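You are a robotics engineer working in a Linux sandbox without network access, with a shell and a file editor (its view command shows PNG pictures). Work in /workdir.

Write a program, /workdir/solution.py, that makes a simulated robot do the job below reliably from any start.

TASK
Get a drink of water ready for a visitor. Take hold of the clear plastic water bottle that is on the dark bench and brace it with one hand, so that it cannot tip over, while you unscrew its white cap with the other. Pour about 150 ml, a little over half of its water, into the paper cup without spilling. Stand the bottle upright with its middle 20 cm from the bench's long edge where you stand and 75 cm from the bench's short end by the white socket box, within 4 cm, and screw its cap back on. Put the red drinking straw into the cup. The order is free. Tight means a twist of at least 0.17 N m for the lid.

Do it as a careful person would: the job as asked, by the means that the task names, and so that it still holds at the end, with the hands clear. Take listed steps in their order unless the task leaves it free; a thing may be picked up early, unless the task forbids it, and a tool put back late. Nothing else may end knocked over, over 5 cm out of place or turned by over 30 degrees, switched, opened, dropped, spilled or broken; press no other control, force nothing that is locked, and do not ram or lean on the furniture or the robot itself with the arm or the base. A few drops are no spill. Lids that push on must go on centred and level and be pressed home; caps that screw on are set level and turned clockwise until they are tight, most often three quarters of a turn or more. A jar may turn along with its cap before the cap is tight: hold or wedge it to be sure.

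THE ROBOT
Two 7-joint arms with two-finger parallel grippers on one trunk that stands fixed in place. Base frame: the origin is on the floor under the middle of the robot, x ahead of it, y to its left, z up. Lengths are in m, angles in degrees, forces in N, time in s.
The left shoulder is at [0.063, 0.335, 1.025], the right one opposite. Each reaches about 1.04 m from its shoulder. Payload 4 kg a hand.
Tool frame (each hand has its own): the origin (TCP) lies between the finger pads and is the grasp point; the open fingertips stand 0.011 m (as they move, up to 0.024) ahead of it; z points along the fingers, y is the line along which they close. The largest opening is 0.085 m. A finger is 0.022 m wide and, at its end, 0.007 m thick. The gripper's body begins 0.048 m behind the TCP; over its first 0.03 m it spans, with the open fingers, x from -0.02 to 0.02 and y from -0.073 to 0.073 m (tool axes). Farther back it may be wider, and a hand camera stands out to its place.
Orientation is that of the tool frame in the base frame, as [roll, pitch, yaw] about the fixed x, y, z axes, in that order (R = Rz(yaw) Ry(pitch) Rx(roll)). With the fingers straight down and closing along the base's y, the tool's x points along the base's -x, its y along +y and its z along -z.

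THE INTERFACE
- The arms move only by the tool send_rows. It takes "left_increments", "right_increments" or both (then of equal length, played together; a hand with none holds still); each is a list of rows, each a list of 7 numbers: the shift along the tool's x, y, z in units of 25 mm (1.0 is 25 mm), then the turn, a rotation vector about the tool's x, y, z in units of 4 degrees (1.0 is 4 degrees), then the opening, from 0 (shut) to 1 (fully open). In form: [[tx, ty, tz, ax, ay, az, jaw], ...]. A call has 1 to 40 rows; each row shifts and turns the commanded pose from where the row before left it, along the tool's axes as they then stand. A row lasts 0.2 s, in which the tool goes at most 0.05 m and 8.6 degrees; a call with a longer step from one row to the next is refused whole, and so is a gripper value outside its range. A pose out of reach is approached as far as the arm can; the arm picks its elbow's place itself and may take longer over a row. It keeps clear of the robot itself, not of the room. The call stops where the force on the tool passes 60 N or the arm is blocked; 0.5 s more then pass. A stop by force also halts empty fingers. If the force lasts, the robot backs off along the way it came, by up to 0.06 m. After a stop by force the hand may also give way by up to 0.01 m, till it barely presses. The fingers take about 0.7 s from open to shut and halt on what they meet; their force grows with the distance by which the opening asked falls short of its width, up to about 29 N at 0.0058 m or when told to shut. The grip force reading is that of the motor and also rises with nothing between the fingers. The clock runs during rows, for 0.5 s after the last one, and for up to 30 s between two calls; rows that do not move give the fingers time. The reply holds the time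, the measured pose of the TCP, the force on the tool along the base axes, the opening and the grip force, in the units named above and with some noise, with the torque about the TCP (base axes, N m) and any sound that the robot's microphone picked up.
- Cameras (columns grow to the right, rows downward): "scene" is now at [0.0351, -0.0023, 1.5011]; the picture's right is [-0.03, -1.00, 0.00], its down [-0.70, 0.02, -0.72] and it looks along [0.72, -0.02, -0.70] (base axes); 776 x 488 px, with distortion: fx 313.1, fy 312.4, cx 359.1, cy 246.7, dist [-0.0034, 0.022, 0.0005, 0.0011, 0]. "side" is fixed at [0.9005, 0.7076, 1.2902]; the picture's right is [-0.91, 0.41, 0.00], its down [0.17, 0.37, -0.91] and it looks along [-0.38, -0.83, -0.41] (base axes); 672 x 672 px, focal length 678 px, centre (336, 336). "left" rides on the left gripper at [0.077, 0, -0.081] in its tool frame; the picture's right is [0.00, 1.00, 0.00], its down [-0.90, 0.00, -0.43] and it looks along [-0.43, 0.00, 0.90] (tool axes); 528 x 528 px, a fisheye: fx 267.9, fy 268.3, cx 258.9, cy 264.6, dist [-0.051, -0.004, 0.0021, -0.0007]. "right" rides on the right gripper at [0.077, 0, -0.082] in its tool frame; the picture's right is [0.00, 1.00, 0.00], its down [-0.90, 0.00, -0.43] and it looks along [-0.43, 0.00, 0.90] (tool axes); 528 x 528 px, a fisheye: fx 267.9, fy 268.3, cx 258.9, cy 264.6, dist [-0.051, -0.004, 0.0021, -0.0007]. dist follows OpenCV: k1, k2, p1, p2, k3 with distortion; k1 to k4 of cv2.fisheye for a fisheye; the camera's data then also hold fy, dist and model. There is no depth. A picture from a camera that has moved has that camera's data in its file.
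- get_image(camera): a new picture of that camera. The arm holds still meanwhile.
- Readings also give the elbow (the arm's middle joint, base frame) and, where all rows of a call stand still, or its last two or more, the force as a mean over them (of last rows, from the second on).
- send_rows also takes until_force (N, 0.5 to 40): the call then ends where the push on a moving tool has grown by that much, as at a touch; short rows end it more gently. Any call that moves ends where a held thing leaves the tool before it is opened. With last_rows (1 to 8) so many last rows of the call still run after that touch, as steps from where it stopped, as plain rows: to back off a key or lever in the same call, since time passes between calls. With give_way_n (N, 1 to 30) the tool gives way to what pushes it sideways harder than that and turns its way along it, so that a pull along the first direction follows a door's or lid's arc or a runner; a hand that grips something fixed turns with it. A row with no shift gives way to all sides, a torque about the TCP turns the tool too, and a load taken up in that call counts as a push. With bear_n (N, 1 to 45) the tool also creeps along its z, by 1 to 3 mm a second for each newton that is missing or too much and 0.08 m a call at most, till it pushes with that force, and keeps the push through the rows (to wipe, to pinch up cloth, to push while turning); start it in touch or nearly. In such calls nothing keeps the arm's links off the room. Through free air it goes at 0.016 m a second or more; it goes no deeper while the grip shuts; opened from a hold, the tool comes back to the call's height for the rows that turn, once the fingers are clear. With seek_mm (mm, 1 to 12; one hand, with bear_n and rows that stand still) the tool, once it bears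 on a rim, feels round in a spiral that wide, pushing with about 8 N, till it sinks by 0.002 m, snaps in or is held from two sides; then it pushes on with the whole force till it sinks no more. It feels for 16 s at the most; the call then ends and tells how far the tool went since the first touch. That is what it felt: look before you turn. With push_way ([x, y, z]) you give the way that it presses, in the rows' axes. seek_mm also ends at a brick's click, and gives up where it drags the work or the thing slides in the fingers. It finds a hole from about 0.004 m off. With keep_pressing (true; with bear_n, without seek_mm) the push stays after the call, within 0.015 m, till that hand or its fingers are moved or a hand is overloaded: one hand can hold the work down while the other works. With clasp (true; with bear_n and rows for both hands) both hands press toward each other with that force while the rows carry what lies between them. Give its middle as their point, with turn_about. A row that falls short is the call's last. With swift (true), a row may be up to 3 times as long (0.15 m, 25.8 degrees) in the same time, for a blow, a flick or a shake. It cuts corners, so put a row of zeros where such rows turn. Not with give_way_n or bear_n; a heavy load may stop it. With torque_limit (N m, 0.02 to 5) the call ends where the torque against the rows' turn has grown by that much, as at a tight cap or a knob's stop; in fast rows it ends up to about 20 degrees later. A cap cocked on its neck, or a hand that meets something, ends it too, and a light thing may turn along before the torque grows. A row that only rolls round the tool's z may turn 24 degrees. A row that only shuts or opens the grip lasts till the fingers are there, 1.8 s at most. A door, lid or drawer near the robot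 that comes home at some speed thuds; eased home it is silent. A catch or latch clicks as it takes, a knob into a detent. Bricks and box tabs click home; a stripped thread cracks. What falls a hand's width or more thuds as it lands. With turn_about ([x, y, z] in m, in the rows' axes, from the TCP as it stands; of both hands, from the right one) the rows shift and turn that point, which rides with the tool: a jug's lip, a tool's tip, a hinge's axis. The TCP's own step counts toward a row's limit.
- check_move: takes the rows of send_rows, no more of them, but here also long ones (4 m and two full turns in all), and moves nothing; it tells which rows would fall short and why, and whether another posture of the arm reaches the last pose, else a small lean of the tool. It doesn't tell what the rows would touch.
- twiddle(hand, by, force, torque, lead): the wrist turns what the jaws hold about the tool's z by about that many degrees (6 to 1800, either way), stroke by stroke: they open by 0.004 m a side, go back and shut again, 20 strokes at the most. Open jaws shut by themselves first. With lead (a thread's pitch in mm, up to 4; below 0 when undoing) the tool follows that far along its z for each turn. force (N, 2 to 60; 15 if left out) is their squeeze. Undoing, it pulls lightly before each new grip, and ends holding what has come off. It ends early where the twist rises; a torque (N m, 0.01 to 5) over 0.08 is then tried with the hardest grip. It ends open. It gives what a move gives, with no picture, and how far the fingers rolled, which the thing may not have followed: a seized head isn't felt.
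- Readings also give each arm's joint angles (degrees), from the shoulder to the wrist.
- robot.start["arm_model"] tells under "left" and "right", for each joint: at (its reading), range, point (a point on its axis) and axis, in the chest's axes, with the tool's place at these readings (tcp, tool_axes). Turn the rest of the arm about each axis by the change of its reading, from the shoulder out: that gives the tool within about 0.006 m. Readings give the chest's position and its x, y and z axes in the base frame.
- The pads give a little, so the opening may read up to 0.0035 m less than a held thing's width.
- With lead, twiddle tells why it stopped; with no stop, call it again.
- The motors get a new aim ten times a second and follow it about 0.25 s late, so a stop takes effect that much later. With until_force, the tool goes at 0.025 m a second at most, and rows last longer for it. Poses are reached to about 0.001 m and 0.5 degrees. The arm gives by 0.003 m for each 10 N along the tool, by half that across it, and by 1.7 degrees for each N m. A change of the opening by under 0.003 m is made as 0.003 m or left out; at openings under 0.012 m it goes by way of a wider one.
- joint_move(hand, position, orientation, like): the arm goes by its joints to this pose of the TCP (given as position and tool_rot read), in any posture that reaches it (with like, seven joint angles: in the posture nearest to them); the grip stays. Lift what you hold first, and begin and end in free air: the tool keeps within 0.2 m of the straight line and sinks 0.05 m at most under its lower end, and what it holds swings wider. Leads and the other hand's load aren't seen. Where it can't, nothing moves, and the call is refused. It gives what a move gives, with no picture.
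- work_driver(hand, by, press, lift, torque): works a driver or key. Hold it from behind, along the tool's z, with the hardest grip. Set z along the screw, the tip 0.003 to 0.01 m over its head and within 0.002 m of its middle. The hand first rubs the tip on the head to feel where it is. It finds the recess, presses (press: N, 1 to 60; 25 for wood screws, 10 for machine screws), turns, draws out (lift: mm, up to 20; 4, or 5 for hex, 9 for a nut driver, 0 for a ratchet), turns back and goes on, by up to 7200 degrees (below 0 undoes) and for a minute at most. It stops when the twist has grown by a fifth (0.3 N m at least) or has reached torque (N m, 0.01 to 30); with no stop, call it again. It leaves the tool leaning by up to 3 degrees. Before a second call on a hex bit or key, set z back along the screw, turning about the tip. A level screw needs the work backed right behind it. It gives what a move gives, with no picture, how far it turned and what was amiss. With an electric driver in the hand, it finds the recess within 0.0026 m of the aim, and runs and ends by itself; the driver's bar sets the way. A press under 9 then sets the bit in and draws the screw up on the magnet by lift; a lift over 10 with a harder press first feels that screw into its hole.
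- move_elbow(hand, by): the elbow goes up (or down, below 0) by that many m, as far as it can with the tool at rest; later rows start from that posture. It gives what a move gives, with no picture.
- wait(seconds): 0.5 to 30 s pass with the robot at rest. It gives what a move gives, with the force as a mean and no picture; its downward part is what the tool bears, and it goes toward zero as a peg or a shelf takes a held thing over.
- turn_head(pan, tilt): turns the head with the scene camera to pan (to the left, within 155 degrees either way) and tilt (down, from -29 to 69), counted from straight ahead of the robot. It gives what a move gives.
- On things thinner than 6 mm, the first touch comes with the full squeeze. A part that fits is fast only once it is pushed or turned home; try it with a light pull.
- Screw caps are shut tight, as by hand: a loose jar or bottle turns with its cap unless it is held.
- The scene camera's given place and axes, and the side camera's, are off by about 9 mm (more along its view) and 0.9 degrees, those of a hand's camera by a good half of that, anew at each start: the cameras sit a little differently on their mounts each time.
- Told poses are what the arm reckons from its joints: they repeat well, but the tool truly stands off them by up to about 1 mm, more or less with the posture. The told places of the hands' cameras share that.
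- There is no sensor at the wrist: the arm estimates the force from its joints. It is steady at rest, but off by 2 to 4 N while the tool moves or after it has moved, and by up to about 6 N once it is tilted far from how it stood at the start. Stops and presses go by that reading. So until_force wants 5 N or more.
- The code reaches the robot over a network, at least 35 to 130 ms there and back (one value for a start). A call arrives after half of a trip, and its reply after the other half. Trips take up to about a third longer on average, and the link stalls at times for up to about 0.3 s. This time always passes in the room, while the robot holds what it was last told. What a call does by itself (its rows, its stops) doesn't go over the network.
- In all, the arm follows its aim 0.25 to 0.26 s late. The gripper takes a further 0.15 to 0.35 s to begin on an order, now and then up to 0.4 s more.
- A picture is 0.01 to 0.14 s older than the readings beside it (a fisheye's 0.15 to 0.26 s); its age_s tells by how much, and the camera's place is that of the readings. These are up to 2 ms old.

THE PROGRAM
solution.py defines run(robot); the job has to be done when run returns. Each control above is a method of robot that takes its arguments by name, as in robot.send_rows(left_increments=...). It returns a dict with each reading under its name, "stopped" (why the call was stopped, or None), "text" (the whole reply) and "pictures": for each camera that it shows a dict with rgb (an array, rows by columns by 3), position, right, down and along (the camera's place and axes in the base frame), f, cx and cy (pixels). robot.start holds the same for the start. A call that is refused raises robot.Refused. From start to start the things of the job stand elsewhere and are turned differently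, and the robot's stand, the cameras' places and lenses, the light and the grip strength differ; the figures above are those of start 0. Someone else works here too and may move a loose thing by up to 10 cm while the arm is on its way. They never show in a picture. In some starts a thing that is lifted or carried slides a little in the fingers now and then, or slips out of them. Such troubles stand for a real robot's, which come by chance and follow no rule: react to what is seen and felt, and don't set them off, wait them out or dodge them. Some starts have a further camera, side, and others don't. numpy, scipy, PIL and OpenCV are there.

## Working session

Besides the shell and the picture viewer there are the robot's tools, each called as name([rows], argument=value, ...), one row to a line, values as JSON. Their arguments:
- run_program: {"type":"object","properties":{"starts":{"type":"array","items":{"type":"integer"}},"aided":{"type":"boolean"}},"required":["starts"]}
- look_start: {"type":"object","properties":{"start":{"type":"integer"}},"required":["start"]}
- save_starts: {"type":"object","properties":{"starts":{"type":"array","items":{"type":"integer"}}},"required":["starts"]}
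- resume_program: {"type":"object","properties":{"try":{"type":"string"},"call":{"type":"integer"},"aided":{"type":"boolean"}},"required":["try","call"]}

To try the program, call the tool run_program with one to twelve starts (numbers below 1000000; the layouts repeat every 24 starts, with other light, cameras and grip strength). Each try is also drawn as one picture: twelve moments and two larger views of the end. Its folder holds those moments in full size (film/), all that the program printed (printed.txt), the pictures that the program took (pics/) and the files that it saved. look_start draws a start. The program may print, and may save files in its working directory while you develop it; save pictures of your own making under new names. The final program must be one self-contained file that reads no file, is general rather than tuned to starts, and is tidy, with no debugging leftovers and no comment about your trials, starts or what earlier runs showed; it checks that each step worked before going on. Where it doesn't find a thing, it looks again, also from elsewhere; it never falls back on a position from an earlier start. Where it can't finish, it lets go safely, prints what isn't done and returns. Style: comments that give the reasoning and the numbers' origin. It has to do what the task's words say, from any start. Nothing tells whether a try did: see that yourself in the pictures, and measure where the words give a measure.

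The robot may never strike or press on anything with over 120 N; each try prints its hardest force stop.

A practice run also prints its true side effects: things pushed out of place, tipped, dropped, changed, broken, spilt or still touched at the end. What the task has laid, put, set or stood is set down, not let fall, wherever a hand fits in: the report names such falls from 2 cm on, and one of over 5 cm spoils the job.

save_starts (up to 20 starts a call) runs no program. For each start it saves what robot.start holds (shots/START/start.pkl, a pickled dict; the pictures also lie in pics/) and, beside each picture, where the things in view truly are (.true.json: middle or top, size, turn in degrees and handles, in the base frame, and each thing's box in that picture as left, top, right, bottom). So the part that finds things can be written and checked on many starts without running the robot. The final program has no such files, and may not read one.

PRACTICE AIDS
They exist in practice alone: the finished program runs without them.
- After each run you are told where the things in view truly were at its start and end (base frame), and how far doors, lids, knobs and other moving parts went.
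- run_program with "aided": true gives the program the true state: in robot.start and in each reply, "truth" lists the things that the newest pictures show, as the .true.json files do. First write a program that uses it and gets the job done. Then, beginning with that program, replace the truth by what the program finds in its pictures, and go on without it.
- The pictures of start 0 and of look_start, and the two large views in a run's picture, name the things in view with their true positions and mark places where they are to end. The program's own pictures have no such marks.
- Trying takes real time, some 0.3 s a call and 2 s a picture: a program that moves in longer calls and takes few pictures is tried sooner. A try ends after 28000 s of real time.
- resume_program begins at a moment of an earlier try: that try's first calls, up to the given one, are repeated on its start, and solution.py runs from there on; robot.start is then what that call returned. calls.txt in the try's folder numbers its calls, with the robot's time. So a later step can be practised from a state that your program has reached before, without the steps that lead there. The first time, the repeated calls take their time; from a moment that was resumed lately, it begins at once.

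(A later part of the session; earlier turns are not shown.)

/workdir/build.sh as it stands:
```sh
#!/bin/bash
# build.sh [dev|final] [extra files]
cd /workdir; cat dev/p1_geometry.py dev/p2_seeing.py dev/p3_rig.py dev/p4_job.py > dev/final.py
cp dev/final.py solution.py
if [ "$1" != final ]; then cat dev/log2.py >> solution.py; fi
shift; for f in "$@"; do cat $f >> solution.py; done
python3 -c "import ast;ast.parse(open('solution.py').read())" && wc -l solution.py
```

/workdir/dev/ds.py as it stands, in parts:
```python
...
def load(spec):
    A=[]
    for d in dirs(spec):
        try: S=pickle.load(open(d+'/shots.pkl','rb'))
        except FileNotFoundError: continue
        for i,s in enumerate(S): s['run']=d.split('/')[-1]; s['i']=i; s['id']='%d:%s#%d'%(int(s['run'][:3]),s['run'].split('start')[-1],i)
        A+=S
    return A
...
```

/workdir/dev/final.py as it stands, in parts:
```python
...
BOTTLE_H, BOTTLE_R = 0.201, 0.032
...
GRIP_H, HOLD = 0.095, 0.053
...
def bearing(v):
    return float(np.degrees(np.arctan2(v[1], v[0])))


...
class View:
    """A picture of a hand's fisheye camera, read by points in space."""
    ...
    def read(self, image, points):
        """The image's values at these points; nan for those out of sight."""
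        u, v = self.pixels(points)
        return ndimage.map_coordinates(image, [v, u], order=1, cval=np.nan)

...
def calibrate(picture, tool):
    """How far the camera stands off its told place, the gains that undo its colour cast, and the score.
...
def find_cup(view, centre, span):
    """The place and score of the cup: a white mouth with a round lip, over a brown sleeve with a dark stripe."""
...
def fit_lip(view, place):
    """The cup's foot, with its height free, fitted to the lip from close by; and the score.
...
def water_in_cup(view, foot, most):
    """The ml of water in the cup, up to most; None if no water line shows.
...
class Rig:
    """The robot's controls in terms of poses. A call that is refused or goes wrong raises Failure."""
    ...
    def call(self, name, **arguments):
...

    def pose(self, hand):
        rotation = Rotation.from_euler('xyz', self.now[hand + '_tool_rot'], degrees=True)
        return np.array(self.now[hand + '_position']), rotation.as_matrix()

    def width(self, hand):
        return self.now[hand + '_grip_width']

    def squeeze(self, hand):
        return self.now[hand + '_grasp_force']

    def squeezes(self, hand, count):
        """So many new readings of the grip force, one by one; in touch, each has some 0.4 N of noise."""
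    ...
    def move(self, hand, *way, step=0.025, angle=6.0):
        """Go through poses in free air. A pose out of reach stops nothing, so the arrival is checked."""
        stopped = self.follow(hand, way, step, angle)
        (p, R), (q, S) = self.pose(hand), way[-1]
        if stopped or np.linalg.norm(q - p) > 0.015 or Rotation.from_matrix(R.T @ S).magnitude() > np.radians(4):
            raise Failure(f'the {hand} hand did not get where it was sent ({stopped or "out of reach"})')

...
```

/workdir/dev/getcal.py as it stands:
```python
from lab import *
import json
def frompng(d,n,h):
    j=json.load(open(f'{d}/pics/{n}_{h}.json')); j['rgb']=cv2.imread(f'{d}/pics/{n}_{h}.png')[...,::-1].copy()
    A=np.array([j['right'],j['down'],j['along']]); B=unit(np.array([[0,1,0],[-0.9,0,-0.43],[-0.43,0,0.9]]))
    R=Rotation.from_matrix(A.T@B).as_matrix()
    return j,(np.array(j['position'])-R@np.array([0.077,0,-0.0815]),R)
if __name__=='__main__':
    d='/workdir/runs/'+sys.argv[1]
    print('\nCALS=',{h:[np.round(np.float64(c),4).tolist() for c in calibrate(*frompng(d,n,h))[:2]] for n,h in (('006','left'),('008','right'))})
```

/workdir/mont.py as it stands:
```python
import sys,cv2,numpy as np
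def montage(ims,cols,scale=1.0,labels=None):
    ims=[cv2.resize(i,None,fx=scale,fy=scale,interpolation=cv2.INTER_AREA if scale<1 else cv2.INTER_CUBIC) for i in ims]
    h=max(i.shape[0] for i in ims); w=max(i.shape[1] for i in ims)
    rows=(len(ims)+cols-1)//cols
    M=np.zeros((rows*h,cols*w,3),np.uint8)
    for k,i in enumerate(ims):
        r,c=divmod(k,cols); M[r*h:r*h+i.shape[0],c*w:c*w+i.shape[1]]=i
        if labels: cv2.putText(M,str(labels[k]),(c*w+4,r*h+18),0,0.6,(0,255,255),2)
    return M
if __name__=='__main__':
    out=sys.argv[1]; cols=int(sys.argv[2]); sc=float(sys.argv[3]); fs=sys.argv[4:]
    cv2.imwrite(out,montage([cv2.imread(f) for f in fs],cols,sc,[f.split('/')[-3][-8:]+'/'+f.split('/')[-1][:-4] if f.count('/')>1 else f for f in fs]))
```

```bash
cd /workdir; cat > solution.py <<'EOF'
def run(robot):
    s=robot.start
    def show(r): print({k:v for k,v in r.items() if k not in('pictures','text') and 'angles' not in k and 'chest' not in k and 'elbow' not in k})
    show(s)
    r=robot.twiddle(hand='left', by=-900, force=20, torque=1.0, lead=-3); show(r)
    print(r['text'][-600:])
    robot.get_image(camera='right'); robot.get_image(camera='left')
EOF
python3 mont.py v/m.png 4 0.6 runs/095_start132/pics/{049_right,054_left,058_left,071_right,075_right,080_left,083_left,095_right,100_right,113_right,117_left,128_right}.png
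```

```text
(no output)
```

resume_program(try="095_start132", call=49)

```text
start 132: the program ran to its end; ended at 133 s after 3 calls; force stops 0; side effects: water is still touched; picture: runs/096_start132/film.png
truly, at the start (base frame, m): water bottle middle [0.874, 0.003, 0.89], turned -79.0 degrees; paper cup middle [0.733, -0.294, 0.846], turned -96.0 degrees; demo bench top [1.04, 0.09, 0.79], turned -90.0 degrees; drinking straw middle [0.76, 0.137, 0.793], turned 0.0 degrees
truly, at the end (base frame, m): water bottle middle [0.706, 0.358, 0.891], turned 20.0 degrees; paper cup middle [0.733, -0.294, 0.846], turned -96.0 degrees; demo bench top [1.04, 0.09, 0.79], turned -90.0 degrees; drinking straw middle [0.76, 0.137, 0.793], turned 0.0 degrees; lid middle [0.708, 0.36, 0.992], turned 26.0 degrees; flag desk stand middle [0.98, 0.3, 0.806], turned -90.0 degrees; flag desk stand middle [0.975, 0.21, 0.806], turned -90.0 degrees; folded cleaning cloth middle [1.0, 0.52, 0.8], turned -90.0 degrees; locating pin middle [0.998, 0.107, 0.845], turned -90.0 degrees; pin block middle [0.98, 0.08, 0.803], turned -90.0 degrees; locating pin middle [0.998, 0.089, 0.845], turned -90.0 degrees; nut middle [1.095, 0.278, 0.798], turned 0.0 degrees; bolt middle [1.115, 0.315, 0.803], turned 0.0 degrees; locating pin middle [0.998, 0.071, 0.845], turned -90.0 degrees; parts bin middle [1.115, 0.3, 0.822], turned -90.0 degrees; locating pin middle [0.998, 0.053, 0.845], turned -90.0 degrees
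truly, parts that move: turntable plate turns from 0 (shut) to 360 (open) degrees: 0 at the start, 0 to 0 on the way, 0 at the end
 0.2099], [0.0868, 0.3199, 0.4198], [0.2582, 0.2031, 0.4416], [0.347, 0.1463, 0.4527], [0.347, 0.1464, 0.2852]], 'axis': [[0.0, 0.0, -1.0], [0.5222, 0.8528, 0.0], [0.0573, -0.0351, 0.9977], [0.5376, 0.8432, -0.0012], [0.8387, -0.5345, 0.1046], [0.5373, 0.8434, 0.0017], [0.0008, 0.0016, -1.0]], 'slides': [False, False, False, False, False, False, False], 'tcp': [0.3471, 0.1467, 0.1432], 'tool_axes': [[-1.0, -0.0006, -0.0008], [-0.0006, 1.0, 0.0016], [0.0008, 0.0016, -1.0]]}, 'right': {'at': [-22.33, 14.0, -54.83, 79.44, 11.34, 92.31, 148.7], 'range': [[-175.0, 175.0], [-126.0, 126.0], [-175.0, 175.0], [2.0, 145.0], [-175.0, 175.0], [-117.0, 117.0], [-175.0, 175.0]], 'point': [[0.06, -0.33, -0.1284], [0.058, -0.335, 0.0], [0.1026, -0.3602, 0.2041], [0.1464, -0.3742, 0.4095], [0.3213, -0.261, 0.4193], [0.4117, -0.206, 0.4236], [0.4116, -0.2056, 0.2562]], 'axis': [[0.0, 0.0, 1.0], [0.38, 0.925, 0.0], [-0.2238, 0.0919, -0.9703], [-0.5148, 0.8342, 0.1978], [-0.8546, -0.5177, -0.0408], [-0.5182, 0.8553, 0.0014], [0.0003, -0.0015, 1.0]], 'slides': [False, False, False, False, False, False, False], 'tcp': [0.4115, -0.2054, 0.1141], 'tool_axes': [[-1.0, 0.0016, 0.0003], [0.0016, 1.0, 0.0015], [-0.0003, 0.0015, -1.0]]}}}
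{'stopped': 'it turns too hard, or the strokes slip, at about 0.65 N m', 't': 132.6, 'left_position': [0.7092, 0.363, 1.015], 'left_tool_rot': [179.3, 0.2, 35.3], 'left_contact_force': [0.6, -1.3, 0.2], 'left_mean force': [0.52, -1.47, 0.19], 'left_ft_torque': [0.46, -0.08, 0.02], 'left_grip_width': 0.0477, 'left_grasp_force': 0.0, 'right_position': [0.7088, 0.3615, 0.8854], 'right_tool_rot': [175.3, -90.0, 51.3], 'right_contact_force': [0.8, -0.3, -0.8], 'right_mean force': [0.89, -0.12, -0.83], 'right_ft_torque': [0.34, -0.16, 0.07], 'right_grip_width': 0.0562, 'right_grasp_force': 12.5, 'head pan, tilt': [-4.6, 29.8], 'fingers rolled': -356.0, 'strokes': 5}
: [0.3979, 0.349, 1.2749]
right_position: [0.7088, 0.3615, 0.8854]
right_tool_rot: [175.3, -90.0, 51.3]
right_contact_force: [0.8, -0.3, -0.8]
right_mean force: [0.89, -0.12, -0.83]
right_ft_torque: [0.34, -0.16, 0.07]
right_grip_width: 0.0562
right_grasp_force: 12.5
right_joint angles: [44.3, 79.4, -6.1, 54.9, 1.6, -44.0, 4.9]
right_elbow: [0.36, -0.0452, 1.103]
chest position: [0.0001, 0.0002, 1.0248]
chest axes: [[1.0, 0.0, 0.0], [0.0, 1.0, 0.0], [0.0, 0.0, 1.0]]
head pan, tilt: [-4.6, 29.8]
fingers rolled: -356.0
strokes: 5
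stopped: it turns too hard, or the strokes slip, at about 0.65 N m
```

View /workdir/v/m.png

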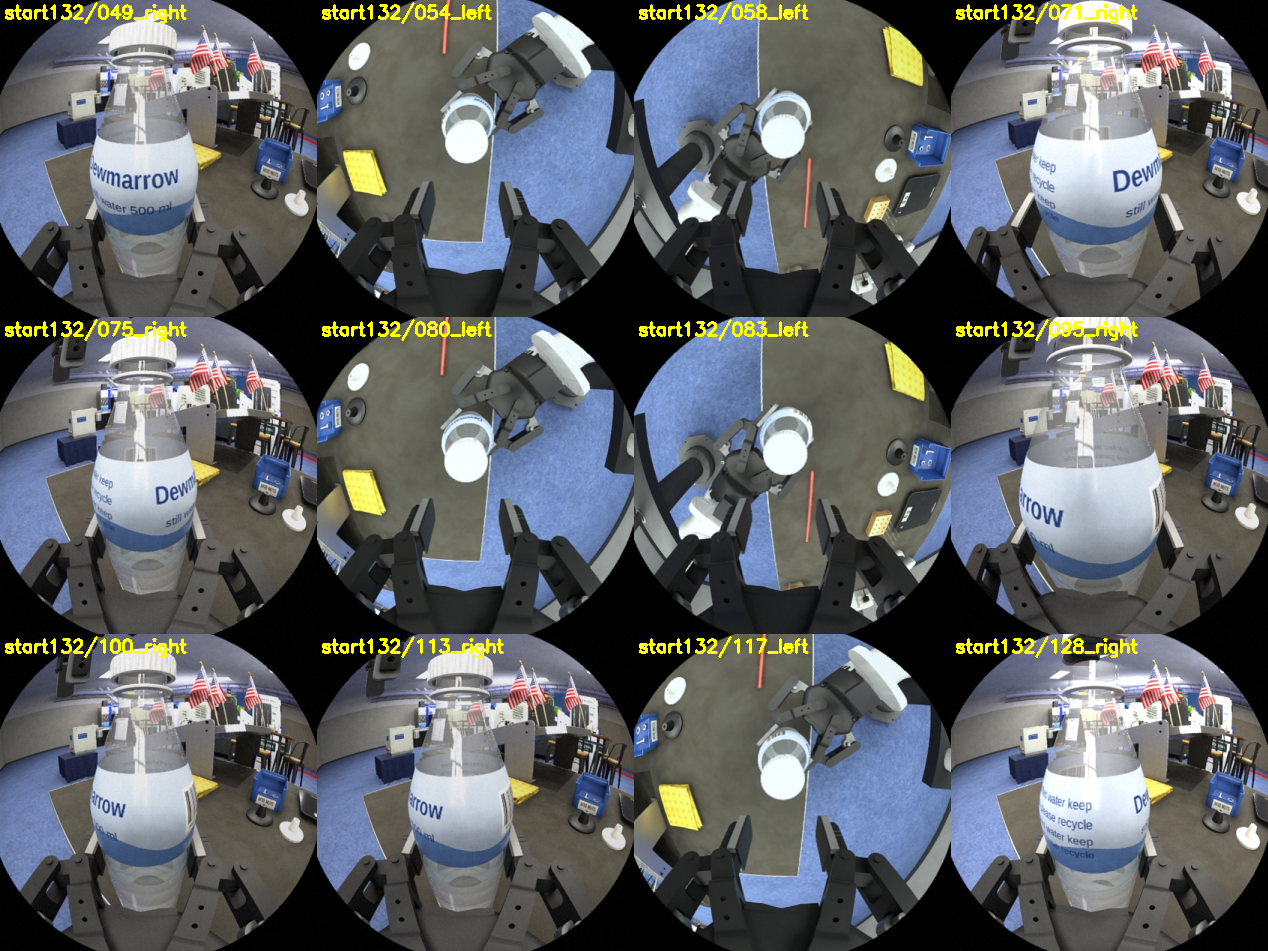

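```bash
cd /workdir; ./build.sh dev; cat > dev/measure.py <<'EOF'
from lab import *
from getcal import frompng
import glob,os
for d in sorted(glob.glob('/workdir/runs/%s_*'%sys.argv[1])):
    cal=calibrate(*frompng(d,'008','right'))[:2]
    last=None
    for f in sorted(glob.glob(d+'/pics/*_right.png')):
        n=os.path.basename(f)[:3]
        if n=='000': continue
        j,(p,R)=frompng(d,n,'right')
        tilt=np.degrees(np.arccos(R[2,0]))
        if 72<tilt<77 and p[2]<1.0: last=(n,j,(p,R))
    n,j,pose=last; v=View(j,pose,*cal)
    mouth=pose[0]+(BOTTLE_H-GRIP_H)*pose[1][:,0]
    foot,q=fit_lip(v,find_cup(v,mouth,(0.03,0.03))[0])
    print(d[-12:],n,round(q,2),water_in_cup(v,foot,300))
EOF
cd dev; python3 measure.py 095
```

```text
1417 solution.py
095_start124 132 0.77 160.18995561260058
095_start125 129 0.92 146.3035588035506
095_start126 128 0.53 156.19252653385482
095_start127 151 0.57 156.19252653385482
095_start128 126 0.82 156.19252653385482
095_start129 126 0.59 154.20279611851998
095_start130 144 0.81 150.24125857580842
095_start131 159 0.7 154.20279611851998
095_start132 186 0.86 142.3896248655579
095_start133 125 0.71 154.20279611851998
095_start134 131 0.64 154.20279611851998
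095_start135 134 0.79 158.18824336787387
```

run_program(starts=[131], aided=true)

```text
start 131: the program ran to its end; ended at 377 s after 214 calls; force stops 0; side effects: none; picture: runs/097_start131/film.png
truly, at the start (base frame, m): water bottle middle [0.876, -0.149, 0.89], turned -96.0 degrees; paper cup middle [0.7, -0.326, 0.846], turned -15.0 degrees; demo bench top [0.99, 0.09, 0.79], turned -90.0 degrees; drinking straw middle [0.71, 0.137, 0.793], turned 0.0 degrees
truly, at the end (base frame, m): water bottle middle [0.806, 0.148, 0.89], turned -75.0 degrees; paper cup middle [0.7, -0.326, 0.846], turned -15.0 degrees; demo bench top [0.99, 0.09, 0.79], turned -90.0 degrees; drinking straw middle [0.727, -0.309, 0.892], turned -156.0 degrees; lid middle [0.806, 0.148, 0.988], turned -166.0 degrees
truly, parts that move: button slides from 0 (shut) to 2 (open) mm: -0 at the start, -0 to -0 on the way, -0 at the end; turntable plate turns from 0 (shut) to 360 (open) degrees: 0 at the start, 0 to 0 on the way, 0 at the end; kitchen scale tare button slides from 0 (shut) to 2 (open) mm: -0 at the start, -0 to -0 on the way, -0 at the end
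The drink is ready.
```

```bash
cd /workdir; awk '{printf "%s:%s:%s ", $1,$2,substr($4,1,4)}' runs/095_start131/calls.txt | cut -c1-2200; echo; grep -n "carry\|tilt\|pour" runs/097_start131/log.txt | grep -v pic | cut -c1-150 | head -40; cat > /tmp/pp.py <<'EOF'
import sys; sys.path.insert(0,'/workdir/dev')
from lab import *
from getcal import frompng
import glob,os
d='/workdir/runs/'+sys.argv[1]
for f in sorted(glob.glob(d+'/pics/*_right.png'))[1:]:
    n=os.path.basename(f)[:3]; j,(p,R)=frompng(d,n,'right'); print(n,p.round(3),round(bearing(R[:,2])),round(np.degrees(np.arccos(R[2,0]))))
EOF
cd dev; python3 /tmp/pp.py 095_start131 | head -26
```

```text
1:6.5:join 2:14.7:join 3:15.8:wait 4:15.9:get_ 5:17.3:wait 6:17.4:get_ 7:25.9:join 8:27.0:wait 9:27.1:get_ 10:28.9:send 11:30.0:wait 12:30.1:get_ 13:31.9:send 14:33.0:wait 15:33.1:get_ 16:35.4:send 17:36.5:wait 18:36.6:get_ 19:37.5:send 20:39.3:send 21:40.4:wait 22:40.5:get_ 23:41.9:send 24:43.1:send 25:44.2:wait 26:44.3:get_ 27:46.5:send 28:47.6:wait 29:47.7:get_ 30:50.5:send 31:51.6:wait 32:51.7:get_ 33:53.8:send 34:54.9:wait 35:55.0:get_ 36:57.0:send 37:58.1:wait 38:58.2:get_ 39:61.8:send 40:64.0:send 41:65.1:wait 42:65.2:get_ 43:66.1:send 44:68.1:send 45:69.2:wait 46:69.3:get_ 47:71.7:send 48:74.7:send 49:75.9:wait 50:76.0:get_ 51:81.3:send 52:82.4:wait 53:82.5:get_ 54:85.5:send 55:87.0:send 56:113.0:twid 57:114.1:send 58:115.2:wait 59:115.3:get_ 60:116.2:send 61:119.0:send 62:121.8:send 63:124.2:send 64:125.6:send 65:127.6:send 66:128.7:wait 67:128.8:get_ 68:130.7:send 69:131.8:wait 70:131.9:get_ 71:133.7:send 72:134.8:wait 73:134.9:get_ 74:136.7:send 75:137.8:wait 76:137.9:get_ 77:139.1:wait 78:139.2:get_ 79:140.1:send 80:140.9:send 81:141.7:send 82:143.9:send 83:147.6:send 84:148.8:send 85:149.9:wait 86:150.0:get_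 87:150.9:send 88:153.0:send 89:154.2:wait 90:154.3:get_ 91:155.7:send 92:157.9:send 93:159.0:wait 94:159.1:get_ 95:160.3:wait 96:160.4:get_ 97:161.2:send 98:162.6:send 99:163.8:wait 100:163.8:get_ 101:165.0:wait 102:165.1:get_ 103:167.2:send 104:175.4:send 105:176.5:wait 106:176.6:get_ 107:178.1:send 108:180.7:wait 109:180.8:get_ 110:182.1:send 111:184.7:wait 112:184.8:get_ 113:186.2:send 114:188.8:wait 115:188.9:get_ 116:190.2:send 117:192.8:wait 118:192.9:get_ 119:194.3:send 120:196.9:wait 121:197.1:get_ 122:198.3:send 123:200.9:wait 124:201.0:get_ 125:202.3:send 126:204.9:wait 127:205.0:get_ 128:206.0:send 129:208.6:wait 130:208.7:get_ 131:211.8:send 132:213.4:wait 133:214.5:wait 134:214.6:get_ 135:222.7:send 136:223.5:send 137:225.6:send 138:226.7:wait 139:226.9:get_ 140:228.9:send 141:230.0:wait 142:230.1:get_ 143:232.2:send 144:233.3:wait 145:233.4:get_ 146:235.5:send 147:236.7:wait 148:236.8:get_ 149:240.6:send 150:242.0:send 151:243.2:wait 152:243.3:get_ 153:244.1:send 154:246.1:send 155:247.2:wait 156:247.3:get_ 157:249.9:send 158:252.9

41: 23 42.1 send_ r carry [0.8761, -0.1484, 0.9201] q [16, 66, 2, 87, -9, -63, 2] F [-3.0, 0.6, -3.9] w 0.0556 10.6 
42: 24 43.4 send_ r carry [0.8252, -0.1551, 0.9197] q [17, 63, 2, 98, -9, -71, 1] F [-2.0, 0.9, -3.2] w 0.0556 11.0 
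45: 27 46.7 send_ r carry [0.7877, -0.0261, 0.9202] q [25, 63, -1, 97, -8, -71, 4] F [-2.4, 0.8, -3.6] w 0.0556 10.5 
48: 30 50.0 send_ r carry [0.7509, 0.1027, 0.9209] q [32, 64, -4, 92, -7, -66, 6] F [-2.6, 0.4, -2.4] w 0.0556 11.1 
51: 33 53.2 send_ r carry [0.7122, 0.2312, 0.9203] q [39, 68, -6, 81, -3, -59, 7] F [-2.3, -0.4, -2.1] w 0.0556 10.1 
54: 36 57.2 send_ r carry [0.6754, 0.3599, 0.922] q [45, 73, -8, 64, 2, -47, 6] F [-2.8, -0.1, -2.9] w 0.0556 10.7 
82: 64 126.2 send_ r carry [0.6742, 0.3616, 0.9208] q [45, 73, -8, 64, 1, -47, 7] F [-2.8, -0.3, -4.3] w 0.0556 10.7 
83: 65 128.1 send_ r carry [0.6738, 0.2491, 0.9195] q [46, 67, -6, 83, -18, -64, 14] F [-2.2, 1.5, -2.5] w 0.0556 10.9 
86: 68 131.3 send_ r carry [0.6701, 0.1369, 0.9205] q [47, 64, -6, 94, -35, -75, 17] F [-2.9, 1.6, -3.2] w 0.0556 10.9 
89: 71 134.5 send_ r carry [0.6702, 0.0235, 0.9199] q [45, 63, -7, 101, -48, -83, 17] F [-3.9, 2.7, -4.2] w 0.0556 10.6 
92: 74 137.6 send_ r carry [0.6667, -0.0893, 0.9214] q [42, 62, -7, 103, -61, -88, 16] F [-3.5, 0.8, -4.0] w 0.0556 10.6 
98: 79 141.0 send_ r carry [0.6668, -0.0887, 0.9199] q [42, 62, -7, 103, -61, -88, 16] F [-3.6, 0.7, -4.1] w 0.0556 10.5 
99: 80 142.6 send_ r carry [0.6772, -0.1714, 0.92] q [34, 60, -2, 116, -47, -89, 4] F [-3.8, 2.1, -4.4] w 0.0556 10.5 
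105: 85 147.1 send_ r pour [0.6781, -0.1704, 0.9197] q [25, 60, 7, 126, -14, -95, -7] F [-2.6, 0.6, -2.1] w 0.0556 10.5 
106: 86 155.4 send_ r tilt [0.6863, -0.229, 0.9305] q [-1, 41, -23, 124, -25, -55, -50] F [-2.1, 0.9, -4.7] w 0.0556 11.0 
112: 89 158.1 send_ r tilt [0.683, -0.2242, 0.9321] q [-4, 41, -26, 124, -21, -52, -55] F [-2.5, 1.3, -4.2] w 0.0556 10.6 
115: 92 162.0 send_ r tilt [0.6836, -0.223, 0.9314] q [-5, 41, -26, 124, -21, -52, -57] F [-2.0, 0.8, -4.0] w 0.0556 11.2 
118: 95 166.0 send_ r tilt [0.6835, -0.2227, 0.9335] q [-7, 41, -27, 124, -20, -51, -58] F [-2.9, 1.0, -3.6] w 0.0556 11.1 
121: 98 169.9 send_ r tilt [0.6833, -0.2222, 0.9331] q [-8, 41, -28, 124, -18, -52, -60] F [-3.2, 0.7, -2.5] w 0.0556 11.1 
124:101 174.2 send_ r tilt [0.6839, -0.2223, 0.9363] q [-10, 41, -30, 124, -17, -49, -62] F [-3.2, 0.8, -2.8] w 0.0556 11.1 
127:104 178.1 send_ r tilt [0.6834, -0.2222, 0.9367] q [-12, 41, -31, 124, -15, -49, -64] F [-1.8, 1.0, -2.6] w 0.0556 11.1 
130:107 182.1 send_ r tilt [0.6837, -0.2216, 0.9396] q [-13, 41, -32, 124, -15, -48, -65] F [-2.6, 0.6, -1.9] w 0.0556 10.9 
133:110 185.9 send_ r tilt [0.6831, -0.2224, 0.9374] q [-13, 42, -32, 124, -14, -49, -66] F [-2.2, 1.1, -0.1] w 0.0556 11.1 
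136:113 191.7 send_ r tilt [0.6841, -0.2259, 0.9299] q [-1, 41, -23, 123, -24, -53, -51] F [-1.9, 1.7, -1.7] w 0.0556 10.7 
142:117 202.8 send_ r tilt [0.6758, -0.1667, 0.9196] q [26, 61, 7, 126, -14, -95, -7] F [-3.0, -0.5, -1.1] w 0.0556 10.1 
143:118 203.6 send_ r carry [0.6758, -0.1667, 0.9201] q [26, 61, 7, 126, -14, -95, -7] F [-3.0, -0.5, -1.1] w 0.0556 9.9 
144:119 205.6 send_ r carry [0.6758, -0.0349, 0.9202] q [34, 60, 3, 118, -14, -87, -2] F [-3.7, 0.8, -1.8] w 0.0556 11.0 
147:122 209.0 send_ r carry [0.675, 0.0971, 0.9186] q [40, 62, 1, 105, -11, -77, 2] F [-2.6, -0.1, -1.4] w 0.0556 10.1 
150:125 212.2 send_ r carry [0.6741, 0.2284, 0.9198] q [44, 65, -1, 88, -6, -64, 4] F [-2.5, 1.2, -1.6] w 0.0556 10.6 
153:128 215.5 send_ r carry [0.6743, 0.3603, 0.919] q [47, 73, -2, 65, 1, -47, 2] F [-1.2, 0.5, -1.1] w 0.0556 10.8 
188:160 289.9 send_ r carry [0.6743, 0.3616, 0.9195] q [47, 73, -3, 64, 1, -47, 2] F [-3.2, -0.1, -1.3] w 0.0559 11.1 
189:161 291.9 send_ r carry [0.7401, 0.2551, 0.9211] q [40, 70, -1, 72, 0, -52, 1] F [-2.2, 1.1, -2.1] w 0.0559 11.1 
192:164 295.1 send_ r carry [0.8055, 0.1481, 0.9199] q [33, 69, 1, 75, 0, -55, 0] F [-3.0, -0.2, -0.6] w 0.0559 10.9 
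008 [ 0.52 -0.22  1.2 ] 10 45
012 [ 0.739 -0.166  1.105] 8 2
015 [ 0.76  -0.163  0.996] 7 2
019 [ 0.779 -0.16   0.886] 8 0
022 [ 0.883 -0.146  0.886] 8 0
027 [ 0.876 -0.149  0.885] 8 0
032 [ 0.826 -0.156  0.92 ] 8 0
035 [ 0.787 -0.027  0.921] 18 0
039 [0.751 0.102 0.921] 28 0
042 [0.713 0.231 0.921] 38 0
046 [0.675 0.36  0.92 ] 48 0
051 [0.675 0.36  0.885] 48 0
056 [0.675 0.361 0.885] 48 0
073 [0.674 0.361 0.885] 48 0
083 [0.673 0.249 0.92 ] 32 0
086 [0.671 0.136 0.92 ] 16 0
090 [0.669 0.023 0.921] -1 0
093 [ 0.668 -0.089  0.92 ] -17 0
095 [ 0.668 -0.089  0.92 ] -17 0
105 [ 0.668 -0.089  0.885] 21 0
109 [ 0.667 -0.09   0.886] 21 0
114 [ 0.667 -0.091  0.92 ] -17 0
116 [ 0.667 -0.091  0.92 ] -17 0
120 [ 0.678 -0.169  0.92 ] -12 0
122 [ 0.678 -0.169  0.92 ] -12 0
128 [ 0.687 -0.228  0.93 ] 2 75
```

View /workdir/runs/095_start131/film.png

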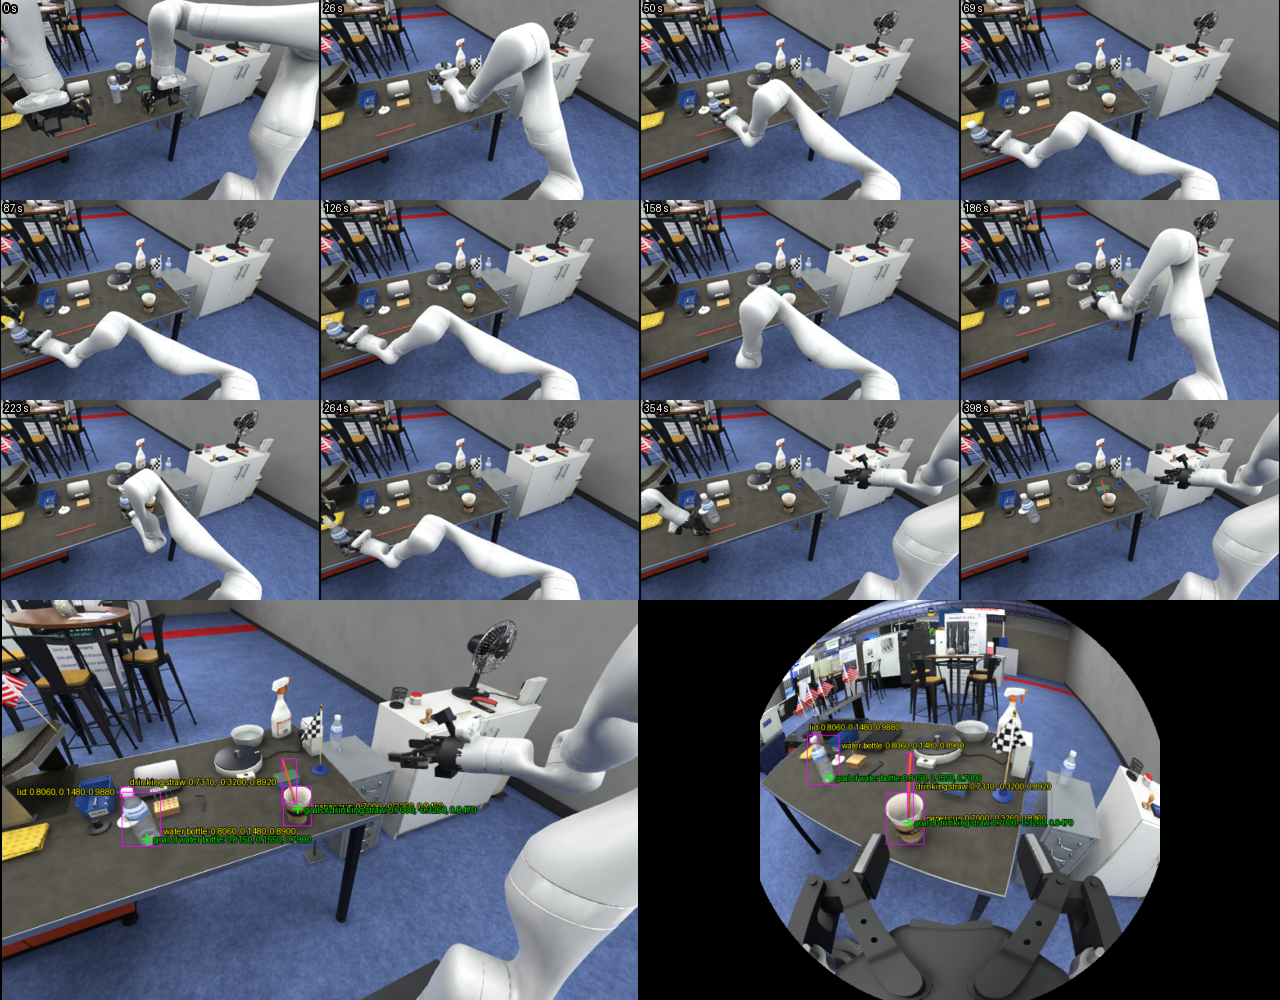

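```bash
cd /workdir; cat > solution.py <<'EOF'
import numpy as np
def run(robot):
    def show(r): print(r['t'],r['right_position'],r['right_tool_rot'],r['right_joint angles'],r['stopped'])
    show(robot.start)
    for k in range(3): show(robot.wait(seconds=0.5))
    for k in range(4): show(robot.send_rows(right_increments=[[0,0,0,0,0,0,0.053/0.085]]))
EOF
python3 - <<'EOF'
import pickle,glob,numpy as np
from scipy.spatial.transform import Rotation
B=np.array([[0,1,0],[-0.9,0,-0.43],[-0.43,0,0.9]]); B=B/np.linalg.norm(B,axis=1)[:,None]
rows=[]
for f in sorted(glob.glob('/workdir/runs/0[4-9]*/shots.pkl')):
    S=[s for s in pickle.load(open(f,'rb')) if s['cam']=='right']
    M=[]
    for s in S:
        A=np.array([s['pic']['right'],s['pic']['down'],s['pic']['along']]); e=s['now']['right_tool_rot']
        M.append((e,Rotation.from_matrix(Rotation.from_euler('xyz',e,degrees=True).as_matrix().T@A.T@B)))
    ref=[m for e,m in M if abs(e[1])<80]
    if not ref: continue
    for e,m in M: rows.append((abs(e[1]),np.degrees((ref[0].inv()*m).magnitude()),f.split('/')[3],e))
for lo,hi in ((0,80),(80,89),(89,89.55),(89.55,89.75),(89.75,89.85),(89.85,89.95),(89.95,90.1)):
    d=np.array([r[1] for r in rows if lo<=r[0]<hi]); print(lo,hi,len(d),np.percentile(d,[50,90,99,100]).round(2))
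print(sorted(rows,key=lambda r:-r[1])[:8])
EOF
```

```text
0 80 536 [0.09 0.17 0.22 0.27]
80 89 98 [0.08 0.15 0.19 0.19]
89 89.55 5 [0.08 0.11 0.13 0.13]
89.55 89.75 112 [0.08 0.15 0.23 0.26]
89.75 89.85 148 [0.11 0.16 0.23 0.23]
89.85 89.95 144 [0.14 0.19 0.23 0.25]
89.95 90.1 458 [0.15 0.22 0.31 0.83]
[(90.0, np.float64(0.8343219452063035), '043_start208', [-42.4, -90.0, -91.6]), (90.0, np.float64(0.7520567073807977), '054_start200', [-93.9, -90.0, -82.8]), (90.0, np.float64(0.6662175429587063), '042_start206', [118.1, -90.0, 103.3]), (90.0, np.float64(0.364963211536281), '054_start213', [124.7, -90.0, 102.7]), (90.0, np.float64(0.3202890109056558), '054_start207', [-64.5, -90.0, -67.6]), (90.0, np.float64(0.3026415656626996), '043_start219', [-147.1, -90.0, 14.1]), (90.0, np.float64(0.29385159668495736), '054_start200', [90.6, -90.0, 137.0]), (90.0, np.float64(0.28420228487073856), '042_start206', [-150.6, -90.0, 17.7])]
```

resume_program(try="095_start131", call=79)

```text
start 131: the program ran to its end; ended at 147 s after 7 calls; force stops 0; side effects: water is still touched; water/cap is still touched; picture: runs/098_start131/film.png
truly, at the start (base frame, m): water bottle middle [0.876, -0.149, 0.89], turned -96.0 degrees; paper cup middle [0.7, -0.326, 0.846], turned -15.0 degrees; demo bench top [0.99, 0.09, 0.79], turned -90.0 degrees; drinking straw middle [0.71, 0.137, 0.793], turned 0.0 degrees
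truly, at the end (base frame, m): water bottle middle [0.668, -0.089, 0.926], turned -121.0 degrees; paper cup middle [0.7, -0.326, 0.846], turned -15.0 degrees; demo bench top [0.99, 0.09, 0.79], turned -90.0 degrees; drinking straw middle [0.71, 0.137, 0.793], turned 0.0 degrees; lid middle [0.687, 0.529, 0.801], turned 124.0 degrees; folded cleaning cloth middle [0.95, 0.52, 0.8], turned -90.0 degrees; hex key middle [0.92, -0.03, 0.792], turned -10.0 degrees; locating pin middle [0.948, 0.053, 0.845], turned -90.0 degrees; pin block middle [0.93, 0.08, 0.803], turned -90.0 degrees; flag desk stand middle [0.93, 0.3, 0.806], turned -90.0 degrees; locating pin middle [0.948, 0.071, 0.845], turned -90.0 degrees; locating pin middle [0.948, 0.089, 0.845], turned -90.0 degrees; locating pin middle [0.948, 0.107, 0.845], turned -90.0 degrees; button middle [0.997, -0.23, 0.811], slid to -0.0 (shut 0.0, open 0.002); sponge middle [0.91, -0.37, 0.806]; flag desk stand middle [0.925, 0.21, 0.806], turned -90.0 degrees
truly, parts that move: button slides from 0 (shut) to 2 (open) mm: -0 at the start, -0 to -0 on the way, -0 at the end; turntable plate turns from 0 (shut) to 360 (open) degrees: 0 at the start, 0 to 0 on the way, 0 at the end; kitchen scale tare button slides from 0 (shut) to 2 (open) mm: -0 at the start, -0 to -0 on the way, -0 at the end
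140.1 [0.6678, -0.0888, 0.92] [82.2, -90.0, 69.0] [42.0, 62.3, -6.7, 102.8, -61.3, -88.0, 16.0] None
141.2 [0.6678, -0.0888, 0.92] [143.2, -90.0, 18.6] [42.0, 62.3, -6.7, 102.8, -61.3, -88.0, 16.0] None
142.3 [0.6678, -0.0888, 0.92] [121.0, -90.0, 38.4] [42.0, 62.3, -6.7, 102.8, -61.3, -88.0, 16.0] None
143.4 [0.6678, -0.0888, 0.92] [40.5, -90.0, 111.9] [42.0, 62.3, -6.7, 102.8, -61.3, -88.0, 16.0] None
144.2 [0.6678, -0.0888, 0.92] [-167.5, -90.0, -30.7] [42.0, 62.3, -6.7, 102.8, -61.3, -88.0, 16.0] None
145.0 [0.6678, -0.0888, 0.92] [111.5, -90.0, 48.4] [42.0, 62.3, -6.7, 102.8, -61.3, -88.0, 16.0] None
145.8 [0.6678, -0.0888, 0.92] [-67.5, -90.0, -131.3] [42.0, 62.3, -6.7, 102.8, -61.3, -88.0, 16.0] None
146.6 [0.6678, -0.0888, 0.92] [64.9, -90.0, 95.7] [42.0, 62.3, -6.7, 102.8, -61.3, -88.0, 16.0] None
```

```bash
cd /workdir; python3 - <<'EOF'
import pickle,glob,numpy as np
from scipy.spatial.transform import Rotation
def fk(model,now,hand,tr):
    R=Rotation.identity()
    for axis,zero,angle in zip(model['axis'],model['at'],now[hand+'_joint angles']):
        R=R*Rotation.from_rotvec(np.multiply(axis,angle-zero),degrees=True)
    A=np.array(model['tool_axes'])
    return np.transpose(now['chest axes'])@R.as_matrix()@(A.T if tr else A)
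S=[s for f in sorted(glob.glob('/workdir/runs/0[5-9]*/shots.pkl')) for s in pickle.load(open(f,'rb'))]
for k in (0,5,11,23):
  M=pickle.load(open('shots/%d/start.pkl'%k,'rb'))['arm_model']
  for tr in (1,0):
    d=[np.degrees((Rotation.from_matrix(fk(M[h],s['now'],h,tr)).inv()*Rotation.from_euler('xyz',s['now'][h+'_tool_rot'],degrees=True)).magnitude()) for s in S for h in ('left','right')]
    print(k,tr,len(d),np.percentile(d,[50,90,99,100]).round(2))
print(M['left']['tool_axes'],S[0]['now']['chest axes'])
now={'right_joint angles':[42.0, 62.3, -6.7, 102.8, -61.3, -88.0, 16.0],'chest axes':np.eye(3)}
print(fk(M['right'],now,'right',1).round(3))
print({tuple(np.round(np.ravel(pickle.load(open('shots/%d/start.pkl'%k,'rb'))['chest axes']),2)) for k in range(40)})
EOF
```

```text
0 1 2292 [0.1  0.16 0.21 0.61]
0 0 2292 [0.13 0.22 0.32 0.64]
5 1 2292 [0.1  0.16 0.22 0.6 ]
5 0 2292 [0.3  0.43 0.52 0.73]
11 1 2292 [0.1  0.16 0.22 0.6 ]
11 0 2292 [0.14 0.22 0.28 0.6 ]
23 1 2292 [0.09 0.16 0.22 0.6 ]
23 0 2292 [0.11 0.18 0.23 0.61]
[[-1.0, 0.0, -0.0006], [0.0, 1.0, -0.0008], [0.0006, -0.0008, -1.0]] [[1.0, 0.0, 0.0], [0.0, 1.0, 0.0], [0.0, 0.0, 1.0]]
[[ 0.    -0.287  0.958]
 [-0.001 -0.958 -0.287]
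 [ 1.    -0.001 -0.   ]]
{(np.float64(1.0), np.float64(-0.0), np.float64(0.0), np.float64(0.0), np.float64(1.0), np.float64(0.0), np.float64(0.0), np.float64(0.0), np.float64(1.0))}
```

```bash
cd /workdir; python3 - <<'EOF'
s=open('dev/p3_rig.py').read()
old=s[s.index("    def pose(self, hand):"):s.index("    def width(self, hand):")]
new='''    def pose(self, hand):
        rotation = Rotation.from_euler('xyz', self.now[hand + '_tool_rot'], degrees=True)
        if abs(self.now[hand + '_tool_rot'][1]) > 89.95:
            # Dead level, roll and yaw are one, and their readings can be 10 degrees off; the joints' aren't.
            model, rotation = self.robot.start['arm_model'][hand], Rotation.from_matrix(self.now['chest axes']).inv()
            for axis, zero, angle in zip(model['axis'], model['at'], self.now[hand + '_joint angles']):
                rotation = rotation * Rotation.from_rotvec(np.multiply(axis, angle - zero), degrees=True)
            rotation = rotation * Rotation.from_matrix(model['tool_axes']).inv()
        return np.array(self.now[hand + '_position']), rotation.as_matrix()

'''
open('dev/p3_rig.py','w').write(s.replace(old,new))
EOF
cat > dev/x_pose.py <<'EOF'

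def _run(robot):
    rig=Rig(robot); rig.opening['right']=HOLD
    for k in range(4):
        p,R=rig.pose('right'); print(rig.now['right_tool_rot'],bearing(R[:,2]),R[2]); rig.move('right',(p,R))
    print([k for k in rig.now if 'chest' in k]); 
    for name,a in (('wait',dict(seconds=0.5)),('get_image',dict(camera='left')),('move_elbow',dict(hand='right',by=0.01))):
        r=rig.call(name,**a); print(name,'left_position' in r,'chest axes' in r,'right_joint angles' in r)
EOF
./build.sh dev dev/x_pose.py; awk 'length>120' dev/final.py; python3 - <<'EOF'
import pickle,glob
S=[s for f in sorted(glob.glob('/workdir/runs/0[5-9]*/shots.pkl')) for s in pickle.load(open(f,'rb'))]
print(len(S),sum('chest axes' in s['now'] and 'left_joint angles' in s['now'] and 'right_joint angles' in s['now'] for s in S))
EOF
```

```text
1431 solution.py
1146 1146
```

resume_program(try="095_start131", call=79)

```text
start 131: the program ran to its end; ended at 146 s after 7 calls; force stops 0; side effects: water is still touched; water/cap is still touched; picture: runs/099_start131/film.png
truly, at the start (base frame, m): water bottle middle [0.876, -0.149, 0.89], turned -96.0 degrees; paper cup middle [0.7, -0.326, 0.846], turned -15.0 degrees; demo bench top [0.99, 0.09, 0.79], turned -90.0 degrees; drinking straw middle [0.71, 0.137, 0.793], turned 0.0 degrees
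truly, at the end (base frame, m): water bottle middle [0.668, -0.089, 0.926], turned -121.0 degrees; paper cup middle [0.7, -0.326, 0.846], turned -15.0 degrees; demo bench top [0.99, 0.09, 0.79], turned -90.0 degrees; drinking straw middle [0.71, 0.137, 0.793], turned 0.0 degrees; lid middle [0.687, 0.529, 0.801], turned 124.0 degrees; folded cleaning cloth middle [0.95, 0.52, 0.8], turned -90.0 degrees; hex key middle [0.92, -0.03, 0.792], turned -10.0 degrees; locating pin middle [0.948, 0.053, 0.845], turned -90.0 degrees; pin block middle [0.93, 0.08, 0.803], turned -90.0 degrees; flag desk stand middle [0.93, 0.3, 0.806], turned -90.0 degrees; locating pin middle [0.948, 0.071, 0.845], turned -90.0 degrees; locating pin middle [0.948, 0.089, 0.845], turned -90.0 degrees; locating pin middle [0.948, 0.107, 0.845], turned -90.0 degrees; button middle [0.997, -0.23, 0.811], slid to -0.0 (shut 0.0, open 0.002); sponge middle [0.91, -0.37, 0.806]; flag desk stand middle [0.925, 0.21, 0.806], turned -90.0 degrees
truly, parts that move: button slides from 0 (shut) to 2 (open) mm: -0 at the start, -0 to -0 on the way, -0 at the end
[82.2, -90.0, 69.0] -16.67397743587557 [ 1.     -0.0006  0.0001]
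[87.5, -90.0, 72.8] -16.67397743587557 [ 1.     -0.0006  0.0001]
[-156.9, -90.0, -39.1] -16.67397743587557 [ 1.     -0.0006  0.0001]
[62.6, -90.0, 96.2] -16.67397743587557 [ 1.     -0.0006  0.0001]
['chest position', 'chest axes']
wait True True True
get_image False False False
move_elbow True True True
```

```bash
cd /workdir; ls runs/095_start130/pics | grep left.png | tr '\n' ' '; echo; grep -n "twid\|joint" runs/095_start130/calls.txt | tr '\n' ';'; cat > /tmp/pp.py <<'EOF'
import sys; sys.path.insert(0,'/workdir/dev')
from lab import *
from getcal import frompng
import glob,os
d='/workdir/runs/'+sys.argv[1]
for f in sorted(glob.glob(d+'/pics/*_left.png'))[1:]:
    n=os.path.basename(f)[:3]; j,(p,R)=frompng(d,n,'left'); print(n,p.round(3),round(bearing(R[:,2])),round(np.degrees(np.arccos(R[2,0]))))
EOF
cd dev; python3 /tmp/pp.py 095_start130
```

```text
000_left.png 006_left.png 067_left.png 071_left.png 198_left.png 205_left.png 233_left.png 240_left.png 255_left.png 261_left.png 329_left.png 335_left.png 379_left.png 382_left.png 394_left.png 397_left.png 412_left.png 420_left.png 423_left.png 
1:1 6.5 s joint_move;2:2 15.2 s joint_move;7:7 26.9 s joint_move;61:61 118.5 s twiddle;167:167 259.8 s joint_move;168:168 263.5 s joint_move;199:199 313.9 s joint_move;200:200 314.6 s joint_move;219:219 343.6 s joint_move;220:220 344.4 s joint_move;235:235 369.3 s joint_move;289:289 432.3 s joint_move;290:290 435.9 s joint_move;305:305 461.1 s joint_move;348:348 542.7 s twiddle;375:375 585.7 s joint_move;006 [0.52  0.329 1.2  ] -10 45
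067 [0.706 0.395 1.029] 165 90
071 [0.707 0.325 1.03 ] 83 90
198 [0.52  0.329 1.199] -10 45
205 [0.695 0.503 0.865] 15 60
233 [0.52  0.329 1.2  ] -10 45
240 [0.706 0.573 0.865] 21 60
255 [0.52  0.329 1.2  ] -10 45
261 [0.707 0.542 0.865] 19 60
329 [0.52  0.329 1.199] -10 45
335 [0.713 0.507 0.865] 15 60
379 [0.71  0.401 1.029] 12 90
382 [0.709 0.33  1.029] 88 90
394 [0.689 0.465 1.028] 78 90
397 [0.52  0.329 1.2  ] -10 45
412 [0.52  0.329 1.2  ] -10 45
420 [0.644 0.186 1.116] -90 115
423 [0.718 0.189 0.884] -90 115
```

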